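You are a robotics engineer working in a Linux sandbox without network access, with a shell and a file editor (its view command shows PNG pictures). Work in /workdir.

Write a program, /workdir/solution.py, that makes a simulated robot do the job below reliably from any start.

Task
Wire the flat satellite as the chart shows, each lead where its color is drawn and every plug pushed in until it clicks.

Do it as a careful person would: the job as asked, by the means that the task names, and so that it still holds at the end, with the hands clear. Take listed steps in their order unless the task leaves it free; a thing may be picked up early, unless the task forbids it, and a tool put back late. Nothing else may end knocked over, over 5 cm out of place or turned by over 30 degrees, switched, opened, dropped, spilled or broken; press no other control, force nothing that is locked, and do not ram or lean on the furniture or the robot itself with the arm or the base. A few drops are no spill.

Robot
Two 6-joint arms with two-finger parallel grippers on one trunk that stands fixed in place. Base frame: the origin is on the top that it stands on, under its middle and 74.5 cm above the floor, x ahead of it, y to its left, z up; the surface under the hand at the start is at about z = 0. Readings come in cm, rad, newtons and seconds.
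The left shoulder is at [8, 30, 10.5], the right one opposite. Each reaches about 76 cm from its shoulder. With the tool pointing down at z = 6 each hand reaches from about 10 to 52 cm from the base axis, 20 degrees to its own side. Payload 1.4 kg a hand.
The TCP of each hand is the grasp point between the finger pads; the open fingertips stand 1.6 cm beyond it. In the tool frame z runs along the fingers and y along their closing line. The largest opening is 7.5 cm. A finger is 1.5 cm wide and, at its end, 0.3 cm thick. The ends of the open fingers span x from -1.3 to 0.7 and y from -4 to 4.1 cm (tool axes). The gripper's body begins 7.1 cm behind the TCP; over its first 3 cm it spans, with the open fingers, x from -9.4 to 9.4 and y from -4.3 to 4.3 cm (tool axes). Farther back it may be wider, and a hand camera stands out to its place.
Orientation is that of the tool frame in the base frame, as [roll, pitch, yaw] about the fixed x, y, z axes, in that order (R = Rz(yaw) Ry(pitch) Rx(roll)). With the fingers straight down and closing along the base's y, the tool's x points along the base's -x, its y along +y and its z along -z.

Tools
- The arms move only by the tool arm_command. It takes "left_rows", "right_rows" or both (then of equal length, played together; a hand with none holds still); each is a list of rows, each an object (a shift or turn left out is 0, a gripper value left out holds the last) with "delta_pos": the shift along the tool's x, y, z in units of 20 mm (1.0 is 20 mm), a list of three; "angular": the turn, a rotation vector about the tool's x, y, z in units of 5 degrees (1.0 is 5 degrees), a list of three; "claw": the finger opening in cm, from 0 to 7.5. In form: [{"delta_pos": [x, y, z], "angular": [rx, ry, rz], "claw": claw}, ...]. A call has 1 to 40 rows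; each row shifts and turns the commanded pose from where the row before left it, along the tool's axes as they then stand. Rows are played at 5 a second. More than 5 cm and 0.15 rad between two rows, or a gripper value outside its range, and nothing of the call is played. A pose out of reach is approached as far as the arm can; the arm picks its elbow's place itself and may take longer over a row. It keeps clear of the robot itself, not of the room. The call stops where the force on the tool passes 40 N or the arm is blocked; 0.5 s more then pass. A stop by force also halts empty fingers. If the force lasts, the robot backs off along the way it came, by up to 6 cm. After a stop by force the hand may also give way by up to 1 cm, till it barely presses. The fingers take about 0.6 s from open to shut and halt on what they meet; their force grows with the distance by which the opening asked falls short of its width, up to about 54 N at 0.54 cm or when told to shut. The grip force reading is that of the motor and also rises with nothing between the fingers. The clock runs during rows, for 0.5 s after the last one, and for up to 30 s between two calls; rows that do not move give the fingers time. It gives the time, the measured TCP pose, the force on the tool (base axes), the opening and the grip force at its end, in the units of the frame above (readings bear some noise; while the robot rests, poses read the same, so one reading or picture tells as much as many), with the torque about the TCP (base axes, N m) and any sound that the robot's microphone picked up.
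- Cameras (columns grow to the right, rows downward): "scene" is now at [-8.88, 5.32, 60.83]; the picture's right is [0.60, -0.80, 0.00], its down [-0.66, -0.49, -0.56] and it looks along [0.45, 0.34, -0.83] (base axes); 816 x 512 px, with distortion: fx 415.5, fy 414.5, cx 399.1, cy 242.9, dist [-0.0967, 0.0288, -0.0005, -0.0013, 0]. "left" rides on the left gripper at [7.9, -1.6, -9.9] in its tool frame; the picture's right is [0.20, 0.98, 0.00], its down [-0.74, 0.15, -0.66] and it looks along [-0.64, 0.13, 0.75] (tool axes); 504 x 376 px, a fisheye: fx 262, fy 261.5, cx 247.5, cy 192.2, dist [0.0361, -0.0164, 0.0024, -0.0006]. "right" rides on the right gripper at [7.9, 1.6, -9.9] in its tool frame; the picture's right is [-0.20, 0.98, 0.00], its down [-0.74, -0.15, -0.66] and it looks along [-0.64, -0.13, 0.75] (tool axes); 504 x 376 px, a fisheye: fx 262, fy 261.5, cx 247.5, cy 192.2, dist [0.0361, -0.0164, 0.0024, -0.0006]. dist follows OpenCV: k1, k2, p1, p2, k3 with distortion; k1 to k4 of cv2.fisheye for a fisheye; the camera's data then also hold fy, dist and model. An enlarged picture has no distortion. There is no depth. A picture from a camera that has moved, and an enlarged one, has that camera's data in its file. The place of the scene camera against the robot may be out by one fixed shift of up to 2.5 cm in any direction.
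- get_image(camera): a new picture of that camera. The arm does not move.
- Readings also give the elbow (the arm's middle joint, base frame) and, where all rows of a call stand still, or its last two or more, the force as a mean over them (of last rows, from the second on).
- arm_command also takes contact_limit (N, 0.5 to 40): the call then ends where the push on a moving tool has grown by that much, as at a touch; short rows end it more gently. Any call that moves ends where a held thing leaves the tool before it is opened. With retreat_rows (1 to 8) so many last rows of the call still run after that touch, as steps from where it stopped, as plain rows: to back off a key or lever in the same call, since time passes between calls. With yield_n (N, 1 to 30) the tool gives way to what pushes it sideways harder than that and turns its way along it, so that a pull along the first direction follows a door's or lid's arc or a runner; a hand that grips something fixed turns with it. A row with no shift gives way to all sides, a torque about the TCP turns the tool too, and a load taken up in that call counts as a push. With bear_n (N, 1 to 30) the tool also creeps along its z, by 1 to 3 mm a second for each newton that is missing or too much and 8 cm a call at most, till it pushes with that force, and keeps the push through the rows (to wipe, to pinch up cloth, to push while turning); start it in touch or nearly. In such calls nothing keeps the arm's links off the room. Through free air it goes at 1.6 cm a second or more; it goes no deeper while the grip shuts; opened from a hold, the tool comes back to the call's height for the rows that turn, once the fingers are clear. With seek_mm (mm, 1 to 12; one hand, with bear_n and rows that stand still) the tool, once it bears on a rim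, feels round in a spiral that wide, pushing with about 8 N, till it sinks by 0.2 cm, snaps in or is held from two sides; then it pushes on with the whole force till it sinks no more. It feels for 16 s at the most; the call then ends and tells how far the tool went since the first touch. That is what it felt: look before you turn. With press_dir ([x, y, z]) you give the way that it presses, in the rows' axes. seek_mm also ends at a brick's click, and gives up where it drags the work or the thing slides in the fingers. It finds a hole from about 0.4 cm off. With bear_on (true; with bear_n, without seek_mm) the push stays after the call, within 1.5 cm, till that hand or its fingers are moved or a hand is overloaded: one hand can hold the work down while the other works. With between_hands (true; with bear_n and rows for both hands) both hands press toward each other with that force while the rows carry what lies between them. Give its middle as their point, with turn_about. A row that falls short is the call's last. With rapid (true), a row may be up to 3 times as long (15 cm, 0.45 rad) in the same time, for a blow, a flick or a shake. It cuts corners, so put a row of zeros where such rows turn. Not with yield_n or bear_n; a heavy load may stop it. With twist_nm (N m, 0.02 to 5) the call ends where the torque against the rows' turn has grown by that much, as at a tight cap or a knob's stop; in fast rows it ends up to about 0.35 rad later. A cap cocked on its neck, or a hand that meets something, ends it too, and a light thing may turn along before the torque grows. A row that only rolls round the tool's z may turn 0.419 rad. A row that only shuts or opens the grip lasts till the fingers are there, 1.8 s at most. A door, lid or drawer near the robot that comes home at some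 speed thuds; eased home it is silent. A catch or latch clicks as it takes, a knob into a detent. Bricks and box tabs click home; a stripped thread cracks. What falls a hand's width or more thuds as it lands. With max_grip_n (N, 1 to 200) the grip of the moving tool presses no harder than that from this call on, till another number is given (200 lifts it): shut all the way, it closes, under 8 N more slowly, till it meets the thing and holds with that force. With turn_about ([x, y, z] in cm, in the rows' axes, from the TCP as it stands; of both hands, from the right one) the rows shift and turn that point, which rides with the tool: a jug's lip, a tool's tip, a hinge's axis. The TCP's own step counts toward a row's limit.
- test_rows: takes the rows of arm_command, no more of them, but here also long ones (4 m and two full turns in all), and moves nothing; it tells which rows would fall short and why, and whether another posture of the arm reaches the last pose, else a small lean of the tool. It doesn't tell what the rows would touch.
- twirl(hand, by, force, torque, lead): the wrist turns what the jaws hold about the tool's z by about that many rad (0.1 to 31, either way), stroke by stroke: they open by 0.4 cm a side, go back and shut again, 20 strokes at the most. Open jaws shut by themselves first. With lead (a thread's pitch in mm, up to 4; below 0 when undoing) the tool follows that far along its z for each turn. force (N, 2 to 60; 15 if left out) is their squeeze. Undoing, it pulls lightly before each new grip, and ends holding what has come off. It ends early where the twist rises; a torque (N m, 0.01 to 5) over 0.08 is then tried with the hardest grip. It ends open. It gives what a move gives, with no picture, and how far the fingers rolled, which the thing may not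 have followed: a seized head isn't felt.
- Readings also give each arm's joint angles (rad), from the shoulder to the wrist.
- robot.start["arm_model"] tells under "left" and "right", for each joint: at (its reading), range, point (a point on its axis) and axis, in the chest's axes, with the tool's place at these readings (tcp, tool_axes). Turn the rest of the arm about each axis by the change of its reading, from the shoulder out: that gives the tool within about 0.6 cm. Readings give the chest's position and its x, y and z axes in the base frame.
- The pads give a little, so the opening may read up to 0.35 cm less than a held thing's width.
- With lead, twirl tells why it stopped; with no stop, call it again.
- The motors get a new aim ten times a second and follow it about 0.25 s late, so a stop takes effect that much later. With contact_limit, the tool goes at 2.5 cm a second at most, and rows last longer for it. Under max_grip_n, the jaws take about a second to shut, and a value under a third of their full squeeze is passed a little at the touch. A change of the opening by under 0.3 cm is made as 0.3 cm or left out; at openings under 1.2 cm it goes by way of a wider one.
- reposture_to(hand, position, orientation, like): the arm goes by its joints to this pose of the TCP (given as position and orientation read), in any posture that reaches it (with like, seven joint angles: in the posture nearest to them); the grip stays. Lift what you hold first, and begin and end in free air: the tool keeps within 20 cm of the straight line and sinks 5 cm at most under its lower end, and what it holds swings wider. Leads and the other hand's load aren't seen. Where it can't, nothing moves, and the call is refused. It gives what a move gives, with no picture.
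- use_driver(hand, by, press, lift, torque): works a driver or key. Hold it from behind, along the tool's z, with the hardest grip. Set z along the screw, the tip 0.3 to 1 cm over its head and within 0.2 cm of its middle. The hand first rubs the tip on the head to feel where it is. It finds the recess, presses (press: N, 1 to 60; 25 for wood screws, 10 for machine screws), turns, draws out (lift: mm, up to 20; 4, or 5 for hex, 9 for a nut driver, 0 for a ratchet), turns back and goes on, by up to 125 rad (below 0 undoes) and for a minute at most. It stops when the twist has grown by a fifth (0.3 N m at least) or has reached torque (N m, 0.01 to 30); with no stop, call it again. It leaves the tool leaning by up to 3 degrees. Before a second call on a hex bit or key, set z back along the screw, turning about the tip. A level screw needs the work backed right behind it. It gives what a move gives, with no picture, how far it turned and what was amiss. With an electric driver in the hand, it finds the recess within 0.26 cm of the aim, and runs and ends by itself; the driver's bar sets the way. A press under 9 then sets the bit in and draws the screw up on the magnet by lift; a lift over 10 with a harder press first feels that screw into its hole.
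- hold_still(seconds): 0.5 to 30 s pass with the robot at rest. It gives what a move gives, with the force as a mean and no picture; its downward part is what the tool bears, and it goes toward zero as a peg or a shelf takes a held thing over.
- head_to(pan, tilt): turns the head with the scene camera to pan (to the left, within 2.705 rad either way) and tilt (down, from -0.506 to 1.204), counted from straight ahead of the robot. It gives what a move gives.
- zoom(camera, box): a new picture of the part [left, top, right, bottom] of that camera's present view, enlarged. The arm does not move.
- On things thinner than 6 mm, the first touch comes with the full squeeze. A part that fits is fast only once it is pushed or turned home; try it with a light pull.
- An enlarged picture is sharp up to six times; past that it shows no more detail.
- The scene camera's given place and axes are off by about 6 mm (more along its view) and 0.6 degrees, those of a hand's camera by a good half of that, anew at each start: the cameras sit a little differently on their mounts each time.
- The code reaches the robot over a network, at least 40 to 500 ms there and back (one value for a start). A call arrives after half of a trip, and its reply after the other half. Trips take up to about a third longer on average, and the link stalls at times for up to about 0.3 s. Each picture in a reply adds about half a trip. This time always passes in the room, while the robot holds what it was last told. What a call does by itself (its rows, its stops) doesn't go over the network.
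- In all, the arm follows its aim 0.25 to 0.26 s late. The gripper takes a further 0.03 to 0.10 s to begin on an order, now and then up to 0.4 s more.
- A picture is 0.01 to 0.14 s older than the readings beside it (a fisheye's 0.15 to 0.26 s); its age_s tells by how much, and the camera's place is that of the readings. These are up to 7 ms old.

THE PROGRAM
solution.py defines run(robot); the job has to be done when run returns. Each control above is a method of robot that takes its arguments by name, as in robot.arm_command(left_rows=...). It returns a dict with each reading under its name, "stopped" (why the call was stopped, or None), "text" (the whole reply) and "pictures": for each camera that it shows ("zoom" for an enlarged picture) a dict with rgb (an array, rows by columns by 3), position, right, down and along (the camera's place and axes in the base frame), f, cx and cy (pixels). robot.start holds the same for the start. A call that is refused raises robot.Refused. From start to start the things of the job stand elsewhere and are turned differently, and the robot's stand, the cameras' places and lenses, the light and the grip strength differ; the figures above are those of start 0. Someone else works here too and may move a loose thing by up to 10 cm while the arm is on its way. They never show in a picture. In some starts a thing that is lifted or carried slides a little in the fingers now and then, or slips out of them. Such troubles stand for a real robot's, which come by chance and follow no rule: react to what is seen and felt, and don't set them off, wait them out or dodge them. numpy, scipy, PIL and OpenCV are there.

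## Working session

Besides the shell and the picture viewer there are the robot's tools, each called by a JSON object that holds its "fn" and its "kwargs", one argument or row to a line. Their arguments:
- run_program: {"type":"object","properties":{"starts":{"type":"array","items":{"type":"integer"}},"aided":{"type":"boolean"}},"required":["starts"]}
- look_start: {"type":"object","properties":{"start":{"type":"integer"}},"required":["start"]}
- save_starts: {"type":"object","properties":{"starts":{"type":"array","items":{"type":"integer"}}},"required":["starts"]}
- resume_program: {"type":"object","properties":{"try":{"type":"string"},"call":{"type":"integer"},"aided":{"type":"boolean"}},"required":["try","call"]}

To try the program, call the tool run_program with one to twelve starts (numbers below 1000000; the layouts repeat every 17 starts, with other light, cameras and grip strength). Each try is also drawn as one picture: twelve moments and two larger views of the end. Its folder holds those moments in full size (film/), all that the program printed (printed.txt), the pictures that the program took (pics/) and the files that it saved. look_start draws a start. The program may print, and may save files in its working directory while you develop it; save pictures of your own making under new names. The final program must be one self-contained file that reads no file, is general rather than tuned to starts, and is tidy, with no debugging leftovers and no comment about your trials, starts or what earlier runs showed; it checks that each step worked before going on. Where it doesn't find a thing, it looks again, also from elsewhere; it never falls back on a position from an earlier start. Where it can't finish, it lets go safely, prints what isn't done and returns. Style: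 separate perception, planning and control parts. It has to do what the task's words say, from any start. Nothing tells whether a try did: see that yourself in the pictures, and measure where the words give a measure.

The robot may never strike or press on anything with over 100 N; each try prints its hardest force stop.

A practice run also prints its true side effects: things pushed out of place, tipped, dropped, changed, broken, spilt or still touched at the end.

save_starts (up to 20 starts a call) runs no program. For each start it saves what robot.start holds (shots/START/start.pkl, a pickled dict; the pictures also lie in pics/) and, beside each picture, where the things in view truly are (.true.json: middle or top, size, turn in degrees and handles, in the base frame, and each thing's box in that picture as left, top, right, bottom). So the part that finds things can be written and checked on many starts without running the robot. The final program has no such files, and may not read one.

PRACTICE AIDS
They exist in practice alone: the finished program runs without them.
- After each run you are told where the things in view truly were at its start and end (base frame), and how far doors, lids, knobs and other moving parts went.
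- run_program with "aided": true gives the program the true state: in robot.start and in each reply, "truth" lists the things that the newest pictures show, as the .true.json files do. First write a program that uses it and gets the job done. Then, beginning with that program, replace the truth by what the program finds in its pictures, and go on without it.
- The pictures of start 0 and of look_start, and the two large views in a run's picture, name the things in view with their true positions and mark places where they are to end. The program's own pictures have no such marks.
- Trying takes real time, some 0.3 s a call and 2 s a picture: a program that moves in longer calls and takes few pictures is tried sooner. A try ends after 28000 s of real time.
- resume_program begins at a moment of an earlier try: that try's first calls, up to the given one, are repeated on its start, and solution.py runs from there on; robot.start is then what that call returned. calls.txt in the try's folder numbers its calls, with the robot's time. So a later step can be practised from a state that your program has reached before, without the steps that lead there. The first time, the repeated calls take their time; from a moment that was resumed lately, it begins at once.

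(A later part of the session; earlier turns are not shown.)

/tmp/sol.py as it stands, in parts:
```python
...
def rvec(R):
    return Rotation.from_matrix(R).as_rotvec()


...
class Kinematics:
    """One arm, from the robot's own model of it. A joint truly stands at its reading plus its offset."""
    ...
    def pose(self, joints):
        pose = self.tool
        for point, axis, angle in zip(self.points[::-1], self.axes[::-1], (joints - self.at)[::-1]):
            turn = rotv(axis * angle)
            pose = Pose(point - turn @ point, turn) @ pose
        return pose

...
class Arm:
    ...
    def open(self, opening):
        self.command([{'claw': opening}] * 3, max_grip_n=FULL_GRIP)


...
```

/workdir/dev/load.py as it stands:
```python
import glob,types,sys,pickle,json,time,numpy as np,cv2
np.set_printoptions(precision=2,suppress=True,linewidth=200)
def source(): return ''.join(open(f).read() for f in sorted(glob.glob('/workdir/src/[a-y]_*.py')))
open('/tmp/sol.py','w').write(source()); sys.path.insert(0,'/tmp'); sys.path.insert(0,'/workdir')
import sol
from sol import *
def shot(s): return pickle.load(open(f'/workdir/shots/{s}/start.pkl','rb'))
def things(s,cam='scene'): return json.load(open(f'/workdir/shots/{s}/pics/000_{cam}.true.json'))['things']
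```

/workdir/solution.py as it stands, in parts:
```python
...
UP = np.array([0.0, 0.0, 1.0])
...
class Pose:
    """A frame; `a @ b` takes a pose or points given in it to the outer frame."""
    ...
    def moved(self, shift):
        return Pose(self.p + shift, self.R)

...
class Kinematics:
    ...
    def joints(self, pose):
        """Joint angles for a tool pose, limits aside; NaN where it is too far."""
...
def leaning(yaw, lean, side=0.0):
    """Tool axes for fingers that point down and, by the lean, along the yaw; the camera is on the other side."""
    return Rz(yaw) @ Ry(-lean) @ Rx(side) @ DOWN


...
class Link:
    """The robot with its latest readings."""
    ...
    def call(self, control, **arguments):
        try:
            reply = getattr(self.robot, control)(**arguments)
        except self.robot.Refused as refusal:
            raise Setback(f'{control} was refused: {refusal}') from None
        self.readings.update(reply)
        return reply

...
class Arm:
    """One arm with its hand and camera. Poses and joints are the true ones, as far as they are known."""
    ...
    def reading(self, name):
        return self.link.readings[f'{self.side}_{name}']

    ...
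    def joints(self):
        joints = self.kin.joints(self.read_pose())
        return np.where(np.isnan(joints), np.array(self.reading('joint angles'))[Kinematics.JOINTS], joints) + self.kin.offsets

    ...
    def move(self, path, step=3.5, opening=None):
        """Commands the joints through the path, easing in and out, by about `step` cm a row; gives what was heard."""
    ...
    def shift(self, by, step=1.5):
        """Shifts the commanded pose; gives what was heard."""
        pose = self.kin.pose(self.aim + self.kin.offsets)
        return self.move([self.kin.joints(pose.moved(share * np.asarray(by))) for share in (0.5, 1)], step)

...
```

{"fn": "run_program", "kwargs": {
  "starts": [8,25]
}}

```text
start 8: the program ran to its end; ended at 62 s after 33 calls; force stops 0; side effects: none; picture: runs/019_start8/film.png
truly, at the start (base frame, cm): red lead middle [37.7, 44.2, 0.3]; red plug middle [28.3, 47.9, 0.8], turned -99.0 degrees; red plug middle [27.6, 43.7, 0.8], turned -99.0 degrees; orange lead middle [49.1, 52.0, 0.3]; orange plug middle [41.8, 59.0, 0.8], turned -121.0 degrees; orange plug middle [39.6, 55.4, 0.8], turned -121.0 degrees; yellow lead middle [31.3, 58.6, 0.3]; yellow plug middle [21.7, 61.8, 0.8], turned -96.0 degrees; yellow plug middle [21.2, 57.6, 0.8], turned -96.0 degrees; blue lead middle [49.8, -13.7, 0.3]; blue plug middle [39.8, -12.6, 0.8], turned -84.0 degrees; blue plug middle [40.2, -16.8, 0.8], turned -84.0 degrees; green lead middle [27.4, -2.9, 0.3]; green plug middle [17.6, 0.0, 0.8], turned -94.0 degrees; green plug middle [17.3, -4.2, 0.8], turned -94.0 degrees; heater collar middle [35.5, 103.0, 1.4], turned -90.0 degrees
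truly, at the end (base frame, cm): red lead middle [37.7, 44.2, 0.3]; red plug middle [28.3, 47.9, 0.8], turned -99.0 degrees; red plug middle [27.6, 43.7, 0.8], turned -99.0 degrees; orange lead middle [49.1, 52.0, 0.3]; orange plug middle [41.8, 59.0, 0.8], turned -121.0 degrees; orange plug middle [39.6, 55.4, 0.8], turned -121.0 degrees; yellow lead middle [31.3, 58.6, 0.3]; yellow plug middle [21.7, 61.8, 0.8], turned -96.0 degrees; yellow plug middle [21.2, 57.6, 0.8], turned -96.0 degrees; blue lead middle [49.8, -13.7, 0.3]; blue plug middle [39.8, -12.6, 0.8], turned -84.0 degrees; blue plug middle [40.2, -16.8, 0.8], turned -84.0 degrees; green lead middle [27.4, -2.9, 0.3]; green plug middle [17.6, 0.0, 0.8], turned -94.0 degrees; green plug middle [17.3, -4.2, 0.8], turned -94.0 degrees; heater collar middle [35.5, 103.0, 1.4], turned -90.0 degrees
air [ 0.  -0.6  0.8 -0.6  0.2  0.1] [0.8 2.9 2.2] [-0.06  0.02 -0.1 ]
air [-0.2  0.6  0.5 -0.6  0.2  0. ] [-0.7  1.4  2.9] [-0.06  0.02 -0.02]
press [-0.1  0.3  0.6 -0.7  0.2  0. ] [-0.8  0.2  2.6] [-0.09  0.02 -0.03]
press [-0.1  1.3  1.5 -2.5  0.2  0. ] [-1.6 -0.7 12.2] [-0.12  0.07 -0.02]
press [ 0.   2.5  2.3 -4.1  0.2  0.1] [-3.7 -4.2 17.7] [-0.18  0.12  0.  ]
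press [-0.   3.4  2.7 -5.6  0.2  0.1] [-5.3 -6.8 25.3] [-0.19  0.07 -0.07]
press [-0.   4.5  3.6 -7.6  0.2  0.2] [-8.  -9.5 31.9] [-0.19  0.06 -0.05]
air [-0.4 -0.7 -0.5  0.3 -0.  -0.4] [ 1.1  0.4 -3.4] [ 0.03 -0.04  0.04]
air [-0.4  0.3 -0.7  0.5 -0.4 -0.6] [-0.6 -3.4 -2.4] [0.07 0.   0.09]
air [ 0.1  0.3  0.9 -1.  -0.2 -0.1] [ 0.5 -0.9  2.1] [-0.03  0.08  0.02]
press [-0.   0.3  0.9 -1.  -0.2 -0.1] [-0.7  0.7  4.3] [-0.1   0.05 -0.02]
press [ 0.   1.1  1.9 -2.9 -0.2 -0. ] [-0.9 -1.  11.3] [-0.08  0.18 -0.04]
press [ 0.1  2.1  2.7 -4.5  0.  -0.2] [-3.4 -2.6 16.8] [-0.1   0.15 -0.04]
press [ 0.2  3.3  3.1 -5.9  0.1 -0.5] [-6.2 -5.1 23.6] [-0.12  0.2  -0.07]
press [ 0.4  4.3  3.6 -7.2  0.3 -0.7] [-8.7 -5.8 28.4] [-0.12  0.2  -0.07]
air [-0.  -0.6 -0.3 -0.   0.1 -0.2] [-0.9 -0.8 -3.3] [ 0.05 -0.03  0.01]
air [-0.1 -0.3  0.5  0.1  0.6  0.2] [ 0.   0.1 -0.1] [ 0.01 -0.05 -0.03]
air [ 0.2  0.6  0.6 -0.5  0.7  0.5] [-0.2  0.5  2.6] [-0.1  -0.02 -0.03]
press [ 0.2  0.5  0.6 -0.7  0.7  0.4] [0.1 1.  2.2] [-0.09 -0.02 -0.04]
press [ 0.   1.4  1.5 -2.4  0.5  0.4] [-0.6 -1.  10.5] [-0.13  0.03  0.  ]
press [ 0.   2.3  2.4 -4.2  0.4  0.4] [-0.8 -1.8 16.3] [-0.19  0.02  0.05]
press [-0.1  3.1  3.2 -5.9  0.1  0.7] [-2.  -3.4 22.5] [-0.15  0.08  0.1 ]
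press [-0.2  3.8  4.  -7.6 -0.1  0.9] [-2.1 -3.9 29.4] [-0.24  0.02  0.09]
air [-0.5 -0.5 -0.5  0.2 -0.2  0. ] [ 1.1 -1.  -2.9] [0.05 0.04 0.  ]
air [-0.6  1.  -1.1  0.  -0.5 -0.6] [-3.4 -5.1 -1.4] [0.01 0.06 0.05]
air [-0.3  1.   0.3 -0.5 -0.5 -0.3] [0.7 0.6 2.1] [-0.03  0.04  0.03]
press [-0.3  0.8  0.2 -0.4 -0.5 -0.3] [0.5 0.2 1.7] [-0.01  0.07  0.02]
press [-0.2  1.2  1.2 -1.8 -0.4 -0.3] [1.3 1.5 7.7] [-0.09  0.12  0.03]
press [-0.3  1.8  2.  -3.2 -0.4 -0.2] [ 2.3  1.8 10.3] [-0.12  0.08  0.03]
press [-0.3  3.   1.7 -3.5 -0.4 -0.2] [-0.2  0.4 14.3] [-0.06  0.03 -0.03]
press [-0.3  3.8  2.3 -4.7 -0.4 -0.2] [ 0.7 -0.8 16.3] [-0.15  0.12 -0.03]
air [-0.6 -0.7 -0.7  0.4 -0.5 -0.6] [-0.2 -1.  -2.9] [ 0.08 -0.04  0.05]

start 25: the program ran to its end; ended at 54 s after 33 calls; force stops 0; side effects: none; picture: runs/019_start25/film.png
truly, at the start (base frame, cm): red lead middle [37.7, 44.2, 0.3]; red plug middle [28.3, 47.9, 0.8], turned -99.0 degrees; red plug middle [27.6, 43.7, 0.8], turned -99.0 degrees; orange lead middle [49.1, 52.0, 0.3]; orange plug middle [41.8, 59.0, 0.8], turned -121.0 degrees; orange plug middle [39.6, 55.4, 0.8], turned -121.0 degrees; yellow lead middle [31.3, 58.6, 0.3]; yellow plug middle [21.7, 61.8, 0.8], turned -96.0 degrees; yellow plug middle [21.2, 57.6, 0.8], turned -96.0 degrees; blue lead middle [49.8, -13.7, 0.3]; blue plug middle [39.8, -12.6, 0.8], turned -84.0 degrees; blue plug middle [40.2, -16.8, 0.8], turned -84.0 degrees; green lead middle [27.4, -2.9, 0.3]; green plug middle [17.6, 0.0, 0.8], turned -94.0 degrees; green plug middle [17.3, -4.2, 0.8], turned -94.0 degrees; heater collar middle [35.5, 103.0, 1.4], turned -90.0 degrees
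truly, at the end (base frame, cm): red lead middle [37.7, 44.2, 0.3]; red plug middle [28.3, 47.9, 0.8], turned -99.0 degrees; red plug middle [27.6, 43.7, 0.8], turned -99.0 degrees; orange lead middle [49.1, 52.0, 0.3]; orange plug middle [41.8, 59.0, 0.8], turned -121.0 degrees; orange plug middle [39.6, 55.4, 0.8], turned -121.0 degrees; yellow lead middle [31.3, 58.6, 0.3]; yellow plug middle [21.7, 61.8, 0.8], turned -97.0 degrees; yellow plug middle [21.2, 57.6, 0.8], turned -96.0 degrees; blue lead middle [49.8, -13.7, 0.3]; blue plug middle [39.8, -12.6, 0.8], turned -84.0 degrees; blue plug middle [40.2, -16.8, 0.8], turned -84.0 degrees; green lead middle [27.4, -2.9, 0.3]; green plug middle [17.6, 0.0, 0.8], turned -94.0 degrees; green plug middle [17.3, -4.2, 0.8], turned -94.0 degrees; heater collar middle [35.5, 103.0, 1.4], turned -90.0 degrees
air [-0.  -0.1  0.  -0.3  0.5  0.2] [2.  3.8 3. ] [-0.04  0.02 -0.06]
air [-0.1  1.1 -0.1 -0.4  0.2  0.1] [0.2 0.2 2.4] [-0.13  0.04 -0.07]
press [-0.   0.8  0.1 -0.5  0.2  0.1] [0.8 1.6 3.2] [-0.09  0.   -0.02]
press [-0.   1.7  1.2 -2.4  0.2  0.1] [-1.7 -2.9  9.8] [-0.17  0.07 -0.01]
press [ 0.   2.7  2.1 -4.3  0.2  0.1] [-3.5 -5.  18.6] [-0.22  0.13  0.  ]
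press [ 0.1  3.8  2.4 -5.6  0.3  0.2] [-5.9 -8.1 24.1] [-0.19  0.09 -0.07]
press [ 0.1  4.9  3.2 -7.6  0.3  0.2] [ -8.7 -11.2  31.9] [-0.19  0.05 -0.06]
air [-0.1 -0.3 -1.2  0.9  0.  -0.1] [ 0.9 -0.1 -2.2] [ 0.03 -0.07  0.  ]
air [-0.2  0.1 -0.8  0.6 -0.3 -0.2] [ 1.6 -0.7 -1. ] [0.02 0.04 0.07]
air [ 0.2  0.7  0.2 -0.3 -0.1  0.4] [0.3 1.1 2.5] [-0.01  0.09 -0.02]
press [ 0.2  0.8  0.4 -0.7 -0.1  0.2] [-1.  -0.1  5.9] [-0.03  0.09 -0.06]
press [ 0.2  1.6  1.3 -2.4 -0.1  0.1] [-2.1  0.4 11. ] [-0.06  0.15 -0.03]
press [ 0.3  2.6  2.1 -4.  -0.1 -0.1] [-5.5 -2.4 18.8] [-0.14  0.13 -0.1 ]
press [ 0.5  3.5  2.6 -5.5  0.1 -0.1] [-6.5 -3.1 24.1] [-0.13  0.22 -0.08]
press [ 0.5  4.4  3.4 -7.3 -0.  -0.3] [-7.8 -5.2 29.3] [-0.12  0.21 -0.09]
air [-0.1 -0.8 -0.9  1.1 -0.2 -0.4] [ 0.3 -0.5 -3.2] [ 0.08 -0.04  0.08]
air [ 0.5 -0.1 -0.   0.8  0.6  0.6] [0.8 1.8 0.4] [ 0.   -0.06 -0.02]
air [ 0.3  0.8  0.4 -0.6  0.6  0.4] [-0.7  0.4  2.8] [-0.06  0.02 -0.08]
press [ 0.2  0.7  0.3 -0.5  0.6  0.3] [-0.7  1.3  4.1] [-0.1  -0.04 -0.05]
press [ 0.   1.4  1.4 -2.4  0.3  0.3] [-1.7 -2.4 11.4] [-0.16  0.02 -0.01]
press [ 0.1  2.2  2.4 -4.2  0.3  0.4] [-1.6 -2.2 18.5] [-0.17  0.    0.06]
press [ 0.2  3.1  2.9 -5.6  0.3  0.7] [-1.2 -2.9 24.4] [-0.2  -0.01  0.08]
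press [-0.   4.1  3.8 -7.5 -0.2  0.9] [-2.7 -5.8 30.9] [-0.26 -0.02  0.08]
air [-0.5 -0.5 -1.1  0.7 -0.2 -0.2] [ 1.5 -1.3 -2.5] [ 0.06 -0.03 -0.01]
air [-0.5  0.2 -0.3 -0.1 -0.4 -0.3] [-2.2 -5.4 -3.3] [-0.01  0.04  0.05]
air [-0.3  0.6  1.  -0.9 -0.4 -0. ] [0.4 0.5 2.1] [ 0.01  0.04 -0.01]
press [-0.2  0.4  1.1 -1.  -0.4  0. ] [0.2 1.  1.8] [-0.04  0.02  0.04]
press [-0.2  0.9  1.5 -1.8 -0.3  0.1] [1.3 1.9 7.6] [-0.02  0.05  0.  ]
press [-0.3  1.5  2.3 -3.2 -0.3  0.1] [ 1.6  2.4 10.9] [-0.09  0.07  0.  ]
press [-0.2  2.4  2.7 -4.1 -0.3  0.1] [ 1.1  1.  14.9] [-0.07  0.1   0.02]
press [-0.2  3.4  2.8 -4.9 -0.3  0.2] [-0.1  0.6 16.5] [-0.09  0.1   0.01]
air [-0.4 -1.1 -0.2  0.2 -0.4 -0.2] [-0.4 -1.1 -2.8] [0.03 0.02 0.03]
```

```bash
cd /workdir/dev; cat > stiff.py <<'EOF'
from load import *
for s in (8,25):
    data, model, chest = pickle.load(open(f'/workdir/runs/019_start{s}/stiff.pkl','rb'))
    kin = Kinematics(model['left'], np.array(chest))
    T=[];L=[]
    for tag,aim,q,F,M in data:
        P=kin.pose(q); J=[]
        for k in range(6):
            d=np.zeros(6); d[k]=1e-4; Q=kin.pose(q+d)
            J.append(np.r_[(Q.p-P.p)/100, rvec(Q.R@P.R.T)]/1e-4)
        T.append(-np.array(J)@np.r_[F,M]); L.append(aim-q)
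    T=np.array(T);L=np.array(L)
    for k in range(6):
        a=np.polyfit(L[:,k],T[:,k],1); print(s,k,a, np.std(T[:,k]-np.polyval(a,L[:,k])), np.ptp(L[:,k]))
    print(np.degrees(kin.range))
EOF
python3 stiff.py
```

```text
8 0 [41.38  0.13] 0.1932697017920402 0.016986088646987807
8 1 [83.43  0.12] 0.6625883291810665 0.09020977964706867
8 2 [82.36 -0.06] 0.49533330773123985 0.08909692630396537
8 3 [3.29 0.02] 0.437794201065322 0.1414818778441349
8 4 [-7.86 -0.01] 0.136787894461037 0.021135029502572955
8 5 [9.26 0.  ] 0.04286697950012697 0.02850533921641496
[[-148.  173.]
 [ -88.  118.]
 [   2.  175.]
 [ -88.   88.]
 [   2.  178.]
 [-118.  118.]]
25 0 [48.08  0.05] 0.21714900996048167 0.01849719637514735
25 1 [82.58  0.13] 0.7090909600196627 0.10452181207514089
25 2 [75.75  0.45] 0.6987789957768733 0.08741857531109254
25 3 [5.24 0.15] 0.46296900998389295 0.15168654338184773
25 4 [-8.34 -0.01] 0.12257122182309206 0.01806827241681863
25 5 [ 9.85 -0.01] 0.04506193443788505 0.023621933429432418
[[-148.  173.]
 [ -88.  118.]
 [   2.  175.]
 [ -88.   88.]
 [   2.  178.]
 [-118.  118.]]
```

```bash
cd /workdir/dev; cat >> stiff.py <<'EOF'
    TF=[];TM=[]
    for tag,aim,q,F,M in data:
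        P=kin.pose(q); J=[]
        for k in range(6):
            d=np.zeros(6); d[k]=1e-4; Q=kin.pose(q+d)
            J.append(np.r_[(Q.p-P.p)/100, rvec(Q.R@P.R.T)]/1e-4)
        J=np.array(J); TF.append(-J[:,:3]@F); TM.append(-J[:,3:]@M)
    TF=np.array(TF);TM=np.array(TM)
    for k in range(6):
        A=np.c_[TF[:,k],TM[:,k],np.ones(len(L))]; c=np.linalg.lstsq(A,L[:,k],rcond=None)[0]; print(k,1/c[:2],np.degrees(np.std(L[:,k]-A@c)))
    if s==8:
        for i in range(len(L)): print(np.degrees(L[i]),TF[i],TM[i])
EOF
python3 stiff.py | tail -70
```

```text
8 0 [41.38  0.13] 0.1932697017920402 0.016986088646987807
8 1 [83.43  0.12] 0.6625883291810665 0.09020977964706867
8 2 [82.36 -0.06] 0.49533330773123985 0.08909692630396537
8 3 [3.29 0.02] 0.437794201065322 0.1414818778441349
8 4 [-7.86 -0.01] 0.136787894461037 0.021135029502572955
8 5 [9.26 0.  ] 0.04286697950012697 0.02850533921641496
[[-148.  173.]
 [ -88.  118.]
 [   2.  175.]
 [ -88.   88.]
 [   2.  178.]
 [-118.  118.]]
0 [125.82 -65.71] 0.16743614910718957
1 [87.11 39.49] 0.4351892044393307
2 [ 97.04 -52.93] 0.32818742811325663
3 [39.44  2.22] 1.1152542054267804
4 [152.58  12.99] 0.2899824953288315
5 [13.26 19.17] 0.21316489815598874
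[ 0.05 -0.63  0.79 -0.6   0.18  0.1 ] [ 0.29  0.56  1.43  0.82 -0.18  0.04] [-0.1  -0.06 -0.06 -0.06  0.06  0.08]
[-0.18  0.62  0.47 -0.62  0.18  0.03] [ 0.38  0.79  1.13  0.39 -0.24  0.06] [-0.02 -0.06 -0.06 -0.06  0.03  0.01]
[-0.12  0.27  0.65 -0.68  0.2   0.03] [ 0.21  0.63  0.68  0.13 -0.13  0.03] [-0.03 -0.08 -0.08 -0.08  0.05  0.01]
[-0.09  1.3   1.53 -2.46  0.18  0.01] [ 0.24  2.97  3.17  0.6  -0.17  0.04] [-0.02 -0.14 -0.14 -0.14  0.02  0.01]
[ 0.01  2.48  2.26 -4.15  0.22  0.11] [ 0.14  4.01  3.44  0.11 -0.12  0.03] [-0.   -0.22 -0.22 -0.22  0.01  0.  ]
[-0.01  3.35  2.71 -5.59  0.21  0.1 ] [ 0.07  5.63  4.61 -0.01 -0.09  0.03] [-0.07 -0.19 -0.19 -0.19  0.08  0.04]
[-0.05  4.48  3.58 -7.58  0.25  0.16] [ 0.23  6.95  5.26 -0.37 -0.2   0.06] [-0.05 -0.19 -0.19 -0.19  0.08  0.02]
[-0.43 -0.69 -0.51  0.34 -0.05 -0.39] [-0.18 -0.85 -0.84 -0.02  0.12 -0.03] [ 0.04  0.05  0.05  0.05 -0.01 -0.04]
[-0.36  0.26 -0.7   0.49 -0.37 -0.62] [-0.41 -0.61 -1.58 -0.89  0.16 -0.14] [ 0.09  0.06  0.06  0.06 -0.06 -0.05]
[ 0.08  0.25  0.95 -1.02 -0.25 -0.13] [-0.26  0.49  0.41 -0.02  0.21 -0.04] [ 0.02 -0.07 -0.07 -0.07 -0.06 -0.02]
[-0.01  0.25  0.92 -1.04 -0.2  -0.08] [ 0.27  1.11  1.29  0.29 -0.04  0.04] [-0.02 -0.11 -0.11 -0.11  0.01 -0.02]
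[ 0.05  1.08  1.91 -2.88 -0.18 -0.02] [ 0.04  2.74  2.69  0.28  0.29 -0.03] [-0.04 -0.16 -0.16 -0.16 -0.1   0.02]
[ 0.1   2.08  2.7  -4.52  0.   -0.23] [ 0.34  3.9   3.31 -0.04  0.25 -0.08] [-0.04 -0.16 -0.16 -0.16 -0.06  0.  ]
[ 0.21  3.35  3.14 -5.86  0.06 -0.52] [ 0.56  5.3   3.98 -0.49  0.29 -0.16] [-0.07 -0.2  -0.2  -0.2  -0.08  0.03]
[ 0.4   4.25  3.55 -7.22  0.26 -0.73] [ 1.    6.3   4.62 -0.67  0.17 -0.17] [-0.07 -0.2  -0.2  -0.2  -0.09  0.02]
[-0.03 -0.63 -0.29 -0.    0.13 -0.23] [ 0.07 -0.83 -1.29 -0.43 -0.15 -0.02] [ 0.01  0.06  0.06  0.06 -0.    0.01]
[-0.11 -0.3   0.5   0.12  0.63  0.19] [ 0.01 -0.02 -0.01  0.02 -0.01 -0.  ] [-0.03  0.04  0.04  0.04  0.03  0.01]
[ 0.2   0.63  0.55 -0.53  0.71  0.54] [ 0.11  0.56  0.74  0.11 -0.13 -0.  ] [-0.03 -0.06 -0.06 -0.06  0.09  0.04]
[ 0.19  0.54  0.56 -0.74  0.71  0.38] [ 0.12  0.53  0.83  0.24 -0.15 -0.02] [-0.04 -0.05 -0.05 -0.05  0.08  0.04]
[ 0.02  1.37  1.45 -2.4   0.54  0.36] [-0.03  2.09  2.25 -0.05 -0.18  0.04] [ 0.   -0.11 -0.11 -0.11  0.07  0.03]
[ 0.    2.29  2.39 -4.19  0.44  0.43] [-0.11  3.23  3.46 -0.09 -0.24  0.06] [ 0.05 -0.15 -0.15 -0.15  0.11 -0.01]
[-0.07  3.11  3.21 -5.89  0.1   0.66] [-0.12  4.34  4.31 -0.44 -0.36  0.14] [ 0.1  -0.16 -0.16 -0.16  0.03 -0.04]
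[-0.19  3.84  4.   -7.62 -0.12  0.9 ] [-0.17  5.71  5.82 -0.43 -0.49  0.16] [ 0.09 -0.19 -0.19 -0.19  0.13 -0.04]
[-0.53 -0.45 -0.47  0.25 -0.22  0.02] [-0.34 -0.6  -0.77 -0.04  0.32 -0.03] [-0.    0.01  0.01  0.01 -0.06  0.01]
[-0.57  1.02 -1.11  0.04 -0.5  -0.59] [-0.12 -0.5  -1.89 -1.5   0.06 -0.02] [ 0.05 -0.03 -0.03 -0.03 -0.06 -0.04]
[-0.35  0.99  0.32 -0.55 -0.46 -0.27] [-0.08  0.81  0.81  0.24  0.03 -0.01] [ 0.03 -0.05 -0.05 -0.05 -0.02 -0.03]
[-0.35  0.83  0.25 -0.43 -0.47 -0.26] [-0.11  0.64  0.57  0.12  0.04 -0.01] [ 0.02 -0.05 -0.05 -0.05 -0.05 -0.01]
[-0.24  1.2   1.18 -1.84 -0.42 -0.26] [-0.06  2.89  2.54  0.54  0.02 -0.  ] [ 0.03 -0.14 -0.14 -0.14 -0.05 -0.02]
[-0.26  1.78  1.96 -3.21 -0.4  -0.16] [-0.29  3.88  3.45  0.76  0.12 -0.03] [ 0.03 -0.14 -0.14 -0.14  0.   -0.03]
[-0.28  3.05  1.73 -3.5  -0.38 -0.19] [ 0.15  5.07  3.61  0.19 -0.08  0.02] [-0.03 -0.07 -0.07 -0.07  0.02  0.03]
[-0.31  3.81  2.27 -4.69 -0.38 -0.22] [-0.39  5.73  3.97  0.12  0.15 -0.04] [-0.03 -0.19 -0.19 -0.19 -0.    0.03]
[-0.56 -0.66 -0.72  0.41 -0.46 -0.58] [-0.16 -1.03 -0.97 -0.23  0.08 -0.02] [ 0.05  0.09  0.09  0.09 -0.02 -0.05]
25 0 [48.08  0.05] 0.21714900996048167 0.01849719637514735
25 1 [82.58  0.13] 0.7090909600196627 0.10452181207514089
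25 2 [75.75  0.45] 0.6987789957768733 0.08741857531109254
25 3 [5.24 0.15] 0.46296900998389295 0.15168654338184773
25 4 [-8.34 -0.01] 0.12257122182309206 0.01806827241681863
25 5 [ 9.85 -0.01] 0.04506193443788505 0.023621933429432418
[[-148.  173.]
 [ -88.  118.]
 [   2.  175.]
 [ -88.   88.]
 [   2.  178.]
 [-118.  118.]]
0 [ 106.39 -408.65] 0.1828517501591891
1 [121.27 -12.15] 0.3909622055174617
2 [105.11 -20.65] 0.46340694967702883
3 [60.04  2.36] 1.3026306229792128
4 [-200.21   26.63] 0.25976628329520546
5 [15.84 31.75] 0.18726707619716654
```

```bash
cd /workdir; cat > exp_stiff.py <<'EOF'

import pickle
def note(*a): pass
def run(robot):
    link = Link(robot); arm = Arm(link, 'left'); data = []
    def log(tag):
        link.call('hold_still', seconds=1.5)
        data.append((tag, arm.aim.copy(), arm.joints(), np.array(arm.reading('force')), np.array(arm.reading('moment'))))
    arm.move([arm.joints() - [0, 0.2, 0, 0, 0, 0]], opening=0.0)
    for xy, yaw, lean, side in (((10, 56), 1.4, 0.3, 0), ((12, 52), 0.6, 0.3, 0)):
        pose = Pose([*xy, 2.0], leaning(yaw, lean, side))
        arm.move([arm.kin.joints(pose.moved(8 * UP))]); log('air')
        arm.move([arm.kin.joints(pose)]); log('air')
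        arm.shift(-2.6 * UP, step=0.4); log('press')
        base = arm.aim.copy()
        for k, amounts in ((3, (0.06, 0.12, 0.06, 0, -0.06, -0.12, -0.06, 0)), (4, (0.06, 0.12, 0.06, 0, -0.06, -0.12, -0.06, 0)), (0, (0.02, 0, -0.02, 0))):
            for a in amounts:
                arm.move([base + a * np.eye(6)[k]], step=0.6); log(f'j{k}')
        arm.move([arm.kin.joints(pose.moved(8 * UP))]); log('air')
    pickle.dump((data, link.readings['arm_model'], link.readings['chest position']), open('stiff.pkl', 'wb'))
EOF
cat src/[a-d]_*.py exp_stiff.py > solution.py
```

```text
(no output)
```

{"fn": "run_program", "kwargs": {
  "starts": [8,42]
}}

```text
start 8: the program ran to its end; ended at 197 s after 97 calls; force stops 0; side effects: none; picture: runs/020_start8/film.png
truly, at the start (base frame, cm): red lead middle [37.7, 44.2, 0.3]; red plug middle [28.3, 47.9, 0.8], turned -99.0 degrees; red plug middle [27.6, 43.7, 0.8], turned -99.0 degrees; orange lead middle [49.1, 52.0, 0.3]; orange plug middle [41.8, 59.0, 0.8], turned -121.0 degrees; orange plug middle [39.6, 55.4, 0.8], turned -121.0 degrees; yellow lead middle [31.3, 58.6, 0.3]; yellow plug middle [21.7, 61.8, 0.8], turned -96.0 degrees; yellow plug middle [21.2, 57.6, 0.8], turned -96.0 degrees; blue lead middle [49.8, -13.7, 0.3]; blue plug middle [39.8, -12.6, 0.8], turned -84.0 degrees; blue plug middle [40.2, -16.8, 0.8], turned -84.0 degrees; green lead middle [27.4, -2.9, 0.3]; green plug middle [17.6, 0.0, 0.8], turned -94.0 degrees; green plug middle [17.3, -4.2, 0.8], turned -94.0 degrees; heater collar middle [35.5, 103.0, 1.4], turned -90.0 degrees
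truly, at the end (base frame, cm): red lead middle [37.7, 44.2, 0.3]; red plug middle [28.3, 47.9, 0.8], turned -99.0 degrees; red plug middle [27.6, 43.7, 0.8], turned -99.0 degrees; orange lead middle [49.1, 52.0, 0.3]; orange plug middle [41.8, 59.0, 0.8], turned -121.0 degrees; orange plug middle [39.6, 55.4, 0.8], turned -121.0 degrees; yellow lead middle [31.3, 58.6, 0.3]; yellow plug middle [21.7, 61.8, 0.8], turned -96.0 degrees; yellow plug middle [21.2, 57.6, 0.8], turned -96.0 degrees; blue lead middle [49.8, -13.7, 0.3]; blue plug middle [39.8, -12.6, 0.8], turned -84.0 degrees; blue plug middle [40.2, -16.8, 0.8], turned -84.0 degrees; green lead middle [27.4, -2.9, 0.3]; green plug middle [17.6, 0.0, 0.8], turned -94.0 degrees; green plug middle [17.3, -4.2, 0.8], turned -94.0 degrees

start 42: the program ran to its end; ended at 175 s after 97 calls; force stops 0; side effects: none; picture: runs/020_start42/film.png
truly, at the start (base frame, cm): red lead middle [37.7, 44.2, 0.3]; red plug middle [28.3, 47.9, 0.8], turned -99.0 degrees; red plug middle [27.6, 43.7, 0.8], turned -99.0 degrees; orange lead middle [49.1, 52.0, 0.3]; orange plug middle [41.8, 59.0, 0.8], turned -121.0 degrees; orange plug middle [39.6, 55.4, 0.8], turned -121.0 degrees; yellow lead middle [31.3, 58.6, 0.3]; yellow plug middle [21.7, 61.8, 0.8], turned -96.0 degrees; yellow plug middle [21.2, 57.6, 0.8], turned -96.0 degrees; blue lead middle [49.8, -13.7, 0.3]; blue plug middle [39.8, -12.6, 0.8], turned -84.0 degrees; blue plug middle [40.2, -16.8, 0.8], turned -84.0 degrees; green lead middle [27.4, -2.9, 0.3]; green plug middle [17.6, 0.0, 0.8], turned -94.0 degrees; green plug middle [17.3, -4.2, 0.8], turned -94.0 degrees; heater collar middle [35.5, 103.0, 1.4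], turned -90.0 degrees
truly, at the end (base frame, cm): red lead middle [37.7, 44.2, 0.3]; red plug middle [28.3, 47.9, 0.8], turned -99.0 degrees; red plug middle [27.6, 43.7, 0.8], turned -99.0 degrees; orange lead middle [49.1, 52.0, 0.3]; orange plug middle [41.8, 59.0, 0.8], turned -121.0 degrees; orange plug middle [39.6, 55.4, 0.8], turned -121.0 degrees; yellow lead middle [31.3, 58.6, 0.3]; yellow plug middle [21.7, 61.8, 0.8], turned -96.0 degrees; yellow plug middle [21.2, 57.6, 0.8], turned -96.0 degrees; blue lead middle [49.8, -13.7, 0.3]; blue plug middle [39.8, -12.6, 0.8], turned -84.0 degrees; blue plug middle [40.2, -16.8, 0.8], turned -84.0 degrees; green lead middle [27.4, -2.9, 0.3]; green plug middle [17.6, 0.0, 0.8], turned -94.0 degrees; green plug middle [17.3, -4.2, 0.8], turned -94.0 degrees
```

```bash
cd /workdir/dev; cat > stiff.py <<'EOF'
from load import *
for s in (8,42):
    data, model, chest = pickle.load(open(f'/workdir/runs/020_start{s}/stiff.pkl','rb'))
    kin = Kinematics(model['left'], np.array(chest))
    T=[];L=[]
    for tag,aim,q,F,M in data:
        P=kin.pose(q); J=[]
        for k in range(6):
            d=np.zeros(6); d[k]=1e-4; Q=kin.pose(q+d)
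            J.append(np.r_[(Q.p-P.p)/100, rvec(Q.R@P.R.T)]/1e-4)
        T.append(-np.array(J)@np.r_[F,M]); L.append(aim-q)
        if s==8: print(tag,np.degrees(L[-1]),T[-1],F,P.p)
    T=np.array(T);L=np.array(L)
    for k in range(6):
        a=np.polyfit(L[:,k],T[:,k],1); print(s,k,a, np.std(T[:,k]-np.polyval(a,L[:,k])), np.ptp(L[:,k]))
print(kin.lengths, kin.wrist)
EOF
python3 stiff.py
```

```text
air [-0.08 -0.36  0.49 -0.53 -0.09  0.77] [-0.15  0.71  1.51  0.67  0.02  0.01] [0.9 2.5 3.1] [ 9.95 56.02 10.06]
air [ 0.07  0.77  0.34 -0.59 -0.05  0.47] [-0.1   0.33  0.45  0.07  0.03  0.02] [0.3 0.3 1.5] [ 9.93 56.09  2.45]
press [ 0.23  3.72  3.28 -6.37  0.    0.62] [ 0.08  5.51  4.52 -0.79 -0.05  0.09] [-1.4 -5.3 25.7] [ 9.85 56.05  2.09]
j3 [ 0.26  3.87  2.97 -2.77  0.06  0.44] [ 0.03  5.26  4.56 -0.39  0.01  0.03] [-0.9 -4.2 23.6] [ 9.85 55.95  2.02]
j3 [0.25 3.88 3.08 0.44 0.02 0.31] [-0.04  4.7   4.25 -0.16  0.07 -0.05] [-0.2 -3.1 20.7] [ 9.85 55.92  2.06]
j3 [ 0.26  3.76  3.14 -2.93 -0.06  0.43] [ 0.05  5.35  4.62 -0.46 -0.03  0.02] [-0.9 -4.3 24.2] [ 9.82 55.97  2.04]
j3 [ 0.15  3.71  3.1  -6.22 -0.17  0.44] [ 0.08  5.27  4.15 -0.83 -0.07  0.05] [-1.3 -5.7 24.5] [ 9.84 56.    2.01]
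j3 [ 0.12  3.87  2.83 -9.21 -0.19  0.52] [ 0.2   5.52  3.99 -1.25 -0.13  0.08] [-2.1 -7.4 26.5] [ 9.85 56.05  1.98]
j3 [  0.08   4.13   2.42 -12.1   -0.25   0.47] [ 0.31  5.73  3.74 -1.71 -0.27  0.16] [-2.9 -9.3 28.4] [ 9.86 56.07  1.94]
j3 [ 0.1   4.15  2.41 -8.84 -0.23  0.39] [ 0.18  5.06  3.06 -1.6  -0.13  0.04] [-2.1 -9.2 24.8] [ 9.85 55.99  1.93]
j3 [ 0.14  4.05  2.54 -5.66 -0.27  0.27] [-0.04  5.09  3.66 -1.05 -0.01 -0.02] [-0.8 -7.1 24. ] [ 9.82 55.95  1.93]
j4 [ 0.12  4.07  2.55 -5.7   2.57  0.02] [-0.31  5.2   3.76 -1.09  0.21  0.03] [-0.2 -7.3 24.6] [ 9.68 55.97  1.95]
j4 [-0.52  3.88  2.73 -5.78  4.64 -0.47] [-1.16  5.07  3.71 -1.02  0.75 -0.14] [ 3.2 -7.4 23.9] [ 9.62 56.02  1.95]
j4 [-0.55  4.12  2.65 -5.72  1.31 -0.5 ] [-0.42  5.04  3.65 -1.05  0.17 -0.05] [ 0.6 -7.2 23.8] [ 9.67 56.03  2.02]
j4 [-0.21  3.94  2.66 -5.79 -1.12 -0.4 ] [-0.13  4.56  2.89 -1.27 -0.02 -0.03] [-0.5 -7.9 21.9] [ 9.79 55.96  1.94]
j4 [ 0.3   3.88  2.66 -5.74 -3.08  0.42] [ 0.41  5.17  3.64 -1.09 -0.3  -0.05] [-2.2 -7.2 24.2] [ 9.92 55.95  1.91]
j4 [ 0.82  3.94  2.65 -5.72 -5.44  0.91] [ 1.12  4.82  3.29 -1.19 -0.81  0.09] [-4.9 -6.8 23.1] [ 9.96 55.96  1.94]
j4 [ 0.76  3.85  2.68 -5.77 -2.22  0.96] [ 0.85  4.81  3.14 -1.22 -0.52  0.21] [-4.7 -7.3 22.8] [ 9.92 55.95  1.91]
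j4 [ 0.54  4.12  2.6  -5.7   0.52  0.54] [ 0.35  5.26  4.13 -0.82 -0.17  0.09] [-2.4 -5.8 24.5] [ 9.85 55.98  1.99]
j0 [ 0.61  4.01  2.69 -5.75 -0.9   0.44] [ 0.43  5.32  4.11 -0.9  -0.3   0.1 ] [-2.7 -6.  24.9] [ 9.94 55.98  1.98]
j0 [-0.16  3.98  2.69 -5.73 -0.84  0.47] [-0.22  5.17  3.97 -0.87  0.05 -0.  ] [-0.1 -6.3 24.1] [ 9.79 56.01  1.97]
j0 [-0.3   4.12  2.68 -5.77  0.37  0.44] [-0.42  5.55  4.53 -0.76  0.22 -0.01] [ 0.6 -5.9 25.8] [ 9.68 56.02  2.02]
j0 [ 0.39  3.94  2.64 -5.66  0.2   0.28] [ 0.18  4.93  3.47 -1.09 -0.07 -0.  ] [-1.7 -7.  23.3] [ 9.85 55.99  1.93]
air [-0.33 -0.36 -0.66  0.22 -0.16 -0.4 ] [ 0.11 -0.33 -0.54 -0.12 -0.08  0.02] [-0.5 -0.5 -1.6] [10.1  55.77  9.54]
air [ 0.19  0.05  0.24  0.33 -0.45 -0.52] [ 0.01  0.38  1.06  0.65 -0.04  0.08] [0.6 2.2 1.5] [11.88 52.27 10.14]
air [ 0.27  0.75  0.24 -0.46 -0.26  0.12] [ 0.32  0.36  0.47  0.04 -0.29  0.12] [-1.6  0.5  1.8] [11.83 52.12  2.36]
press [ 0.31  3.46  3.28 -6.5  -0.38 -0.28] [ 0.33  5.07  5.43 -0.41 -0.22  0.03] [-2.7 -2.8 26.9] [11.76 51.96  1.81]
j3 [ 0.25  3.45  3.28 -3.15 -0.44 -0.37] [ 0.17  4.53  4.85 -0.28 -0.03 -0.11] [-1.3 -2.7 23.6] [11.76 51.91  1.8 ]
j3 [ 0.32  3.48  3.32  0.04 -0.41 -0.27] [ 0.15  3.94  4.12 -0.28 -0.06 -0.16] [-0.9 -2.8 20.4] [11.72 51.85  1.82]
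j3 [ 0.23  3.49  3.3  -3.25 -0.48 -0.21] [ 0.37  4.89  5.62  0.03 -0.27  0.08] [-2.3 -1.1 25. ] [11.74 51.9   1.82]
j3 [ 0.18  3.47  3.26 -6.48 -0.56 -0.34] [ 0.5   4.88  4.76 -0.75 -0.31  0.01] [-3.8 -4.3 26.2] [11.76 51.95  1.8 ]
j3 [ 0.18  3.76  2.97 -9.45 -0.68 -0.76] [ 0.44  5.15  4.8  -1.13 -0.3  -0.06] [-3.9 -5.8 28.7] [11.76 52.    1.8 ]
j3 [  0.12   3.83   2.98 -12.73  -0.86  -0.97] [ 0.46  5.35  4.57 -1.59 -0.31 -0.13] [-4.4 -7.8 30.6] [11.76 52.07  1.83]
j3 [ 0.28  4.07  2.77 -9.19 -0.75 -1.01] [-0.08  4.69  3.61 -1.7   0.06 -0.3 ] [-1.8 -9.1 27.2] [11.72 52.03  1.83]
j3 [ 0.18  3.86  2.9  -5.98 -0.74 -1.05] [ 0.31  4.76  4.2  -1.18 -0.12 -0.17] [-3.1 -6.5 26.5] [11.75 51.97  1.8 ]
j4 [-0.16  3.78  2.97 -6.08  1.8  -1.4 ] [-0.06  4.17  2.89 -1.74  0.14 -0.25] [-2.2 -9.1 24.3] [11.64 51.97  1.8 ]
j4 [-0.46  3.75  3.04 -6.12  4.3  -1.73] [-0.58  4.57  3.68 -1.39  0.55 -0.23] [ 0.1 -8.4 25.6] [11.51 52.01  1.82]
j4 [-0.52  3.74  3.03 -6.09  1.04 -1.68] [-0.28  4.83  4.7  -0.79  0.23 -0.19] [-0.1 -5.4 26.2] [11.58 52.    1.81]
j4 [-0.17  3.67  3.08 -6.07 -1.47 -1.57] [-0.06  4.72  4.37 -0.99  0.03 -0.23] [-1. -6. 26.] [11.71 52.    1.81]
j4 [ 0.46  3.59  3.16 -6.28 -3.63 -0.83] [ 0.47  4.82  3.96 -1.39 -0.37 -0.24] [-3.6 -7.5 26.9] [11.79 51.96  1.81]
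j4 [ 0.89  3.55  3.17 -6.32 -6.28 -0.47] [ 0.94  4.68  3.72 -1.53 -0.75 -0.15] [-5.9 -7.3 26.6] [11.83 51.96  1.81]
j4 [ 0.92  3.6   3.16 -6.33 -2.96 -0.44] [ 0.43  4.73  4.03 -1.26 -0.28 -0.19] [-3.5 -6.8 26.3] [11.78 51.97  1.82]
j4 [ 0.44  3.57  3.18 -6.32 -0.33 -0.73] [ 0.32  4.67  4.13 -1.19 -0.14 -0.17] [-3.1 -6.2 26.1] [11.75 51.97  1.81]
j0 [ 0.58  3.5   3.2  -6.33 -1.52 -0.8 ] [ 0.63  4.78  4.29 -1.15 -0.42 -0.15] [-4.2 -5.7 26.6] [11.8  51.95  1.79]
j0 [-0.16  3.55  3.21 -6.28 -1.46 -0.87] [ 0.14  4.97  4.7  -0.96 -0.17 -0.17] [-1.9 -5.6 27.2] [11.67 52.01  1.81]
j0 [-0.39  3.47  3.31 -6.39 -0.46 -0.8 ] [-0.17  4.9   4.23 -1.27  0.15 -0.2 ] [-1.2 -7.3 27.2] [11.6  52.04  1.83]
j0 [ 0.29  3.57  3.21 -6.33 -0.52 -0.87] [ 0.55  5.1   5.04 -0.74 -0.3  -0.07] [-3.7 -4.4 27.4] [11.76 51.97  1.82]
air [-0.07 -0.39 -0.88  0.36 -0.44 -0.09] [-0.21 -0.52 -0.79 -0.07  0.16 -0.07] [ 1.  -0.6 -2.8] [11.84 51.78  9.45]
8 0 [52.29 -0.  ] 0.22539034479809933 0.025739051915317557
8 1 [72.21  0.17] 0.386870093526249 0.07934984276513057
8 2 [73.16  0.36] 0.45706046470748823 0.07335317764974914
8 3 [9.36 0.01] 0.30765796608078566 0.2299433525310357
8 4 [ 7.34 -0.03] 0.13936005528861456 0.19060934952413988
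8 5 [ 8.11 -0.02] 0.06958515207984534 0.04690399516630537
42 0 [70.3  -0.08] 0.23392282773221354 0.023782048839336545
42 1 [71.06  0.19] 0.32522678550817535 0.0843456973570178
42 2 [67.    0.52] 0.4046101652131008 0.08498692404955488
42 3 [10.06  0.05] 0.30159748154586064 0.2359521515530133
42 4 [ 8.35 -0.01] 0.1342869245219678 0.18862086803300748
42 5 [ 9.85 -0.01] 0.06125657504403956 0.036685402061849545
[26.4  25.22  7.4 ] [ -4.41  -0.   -16.63]
```

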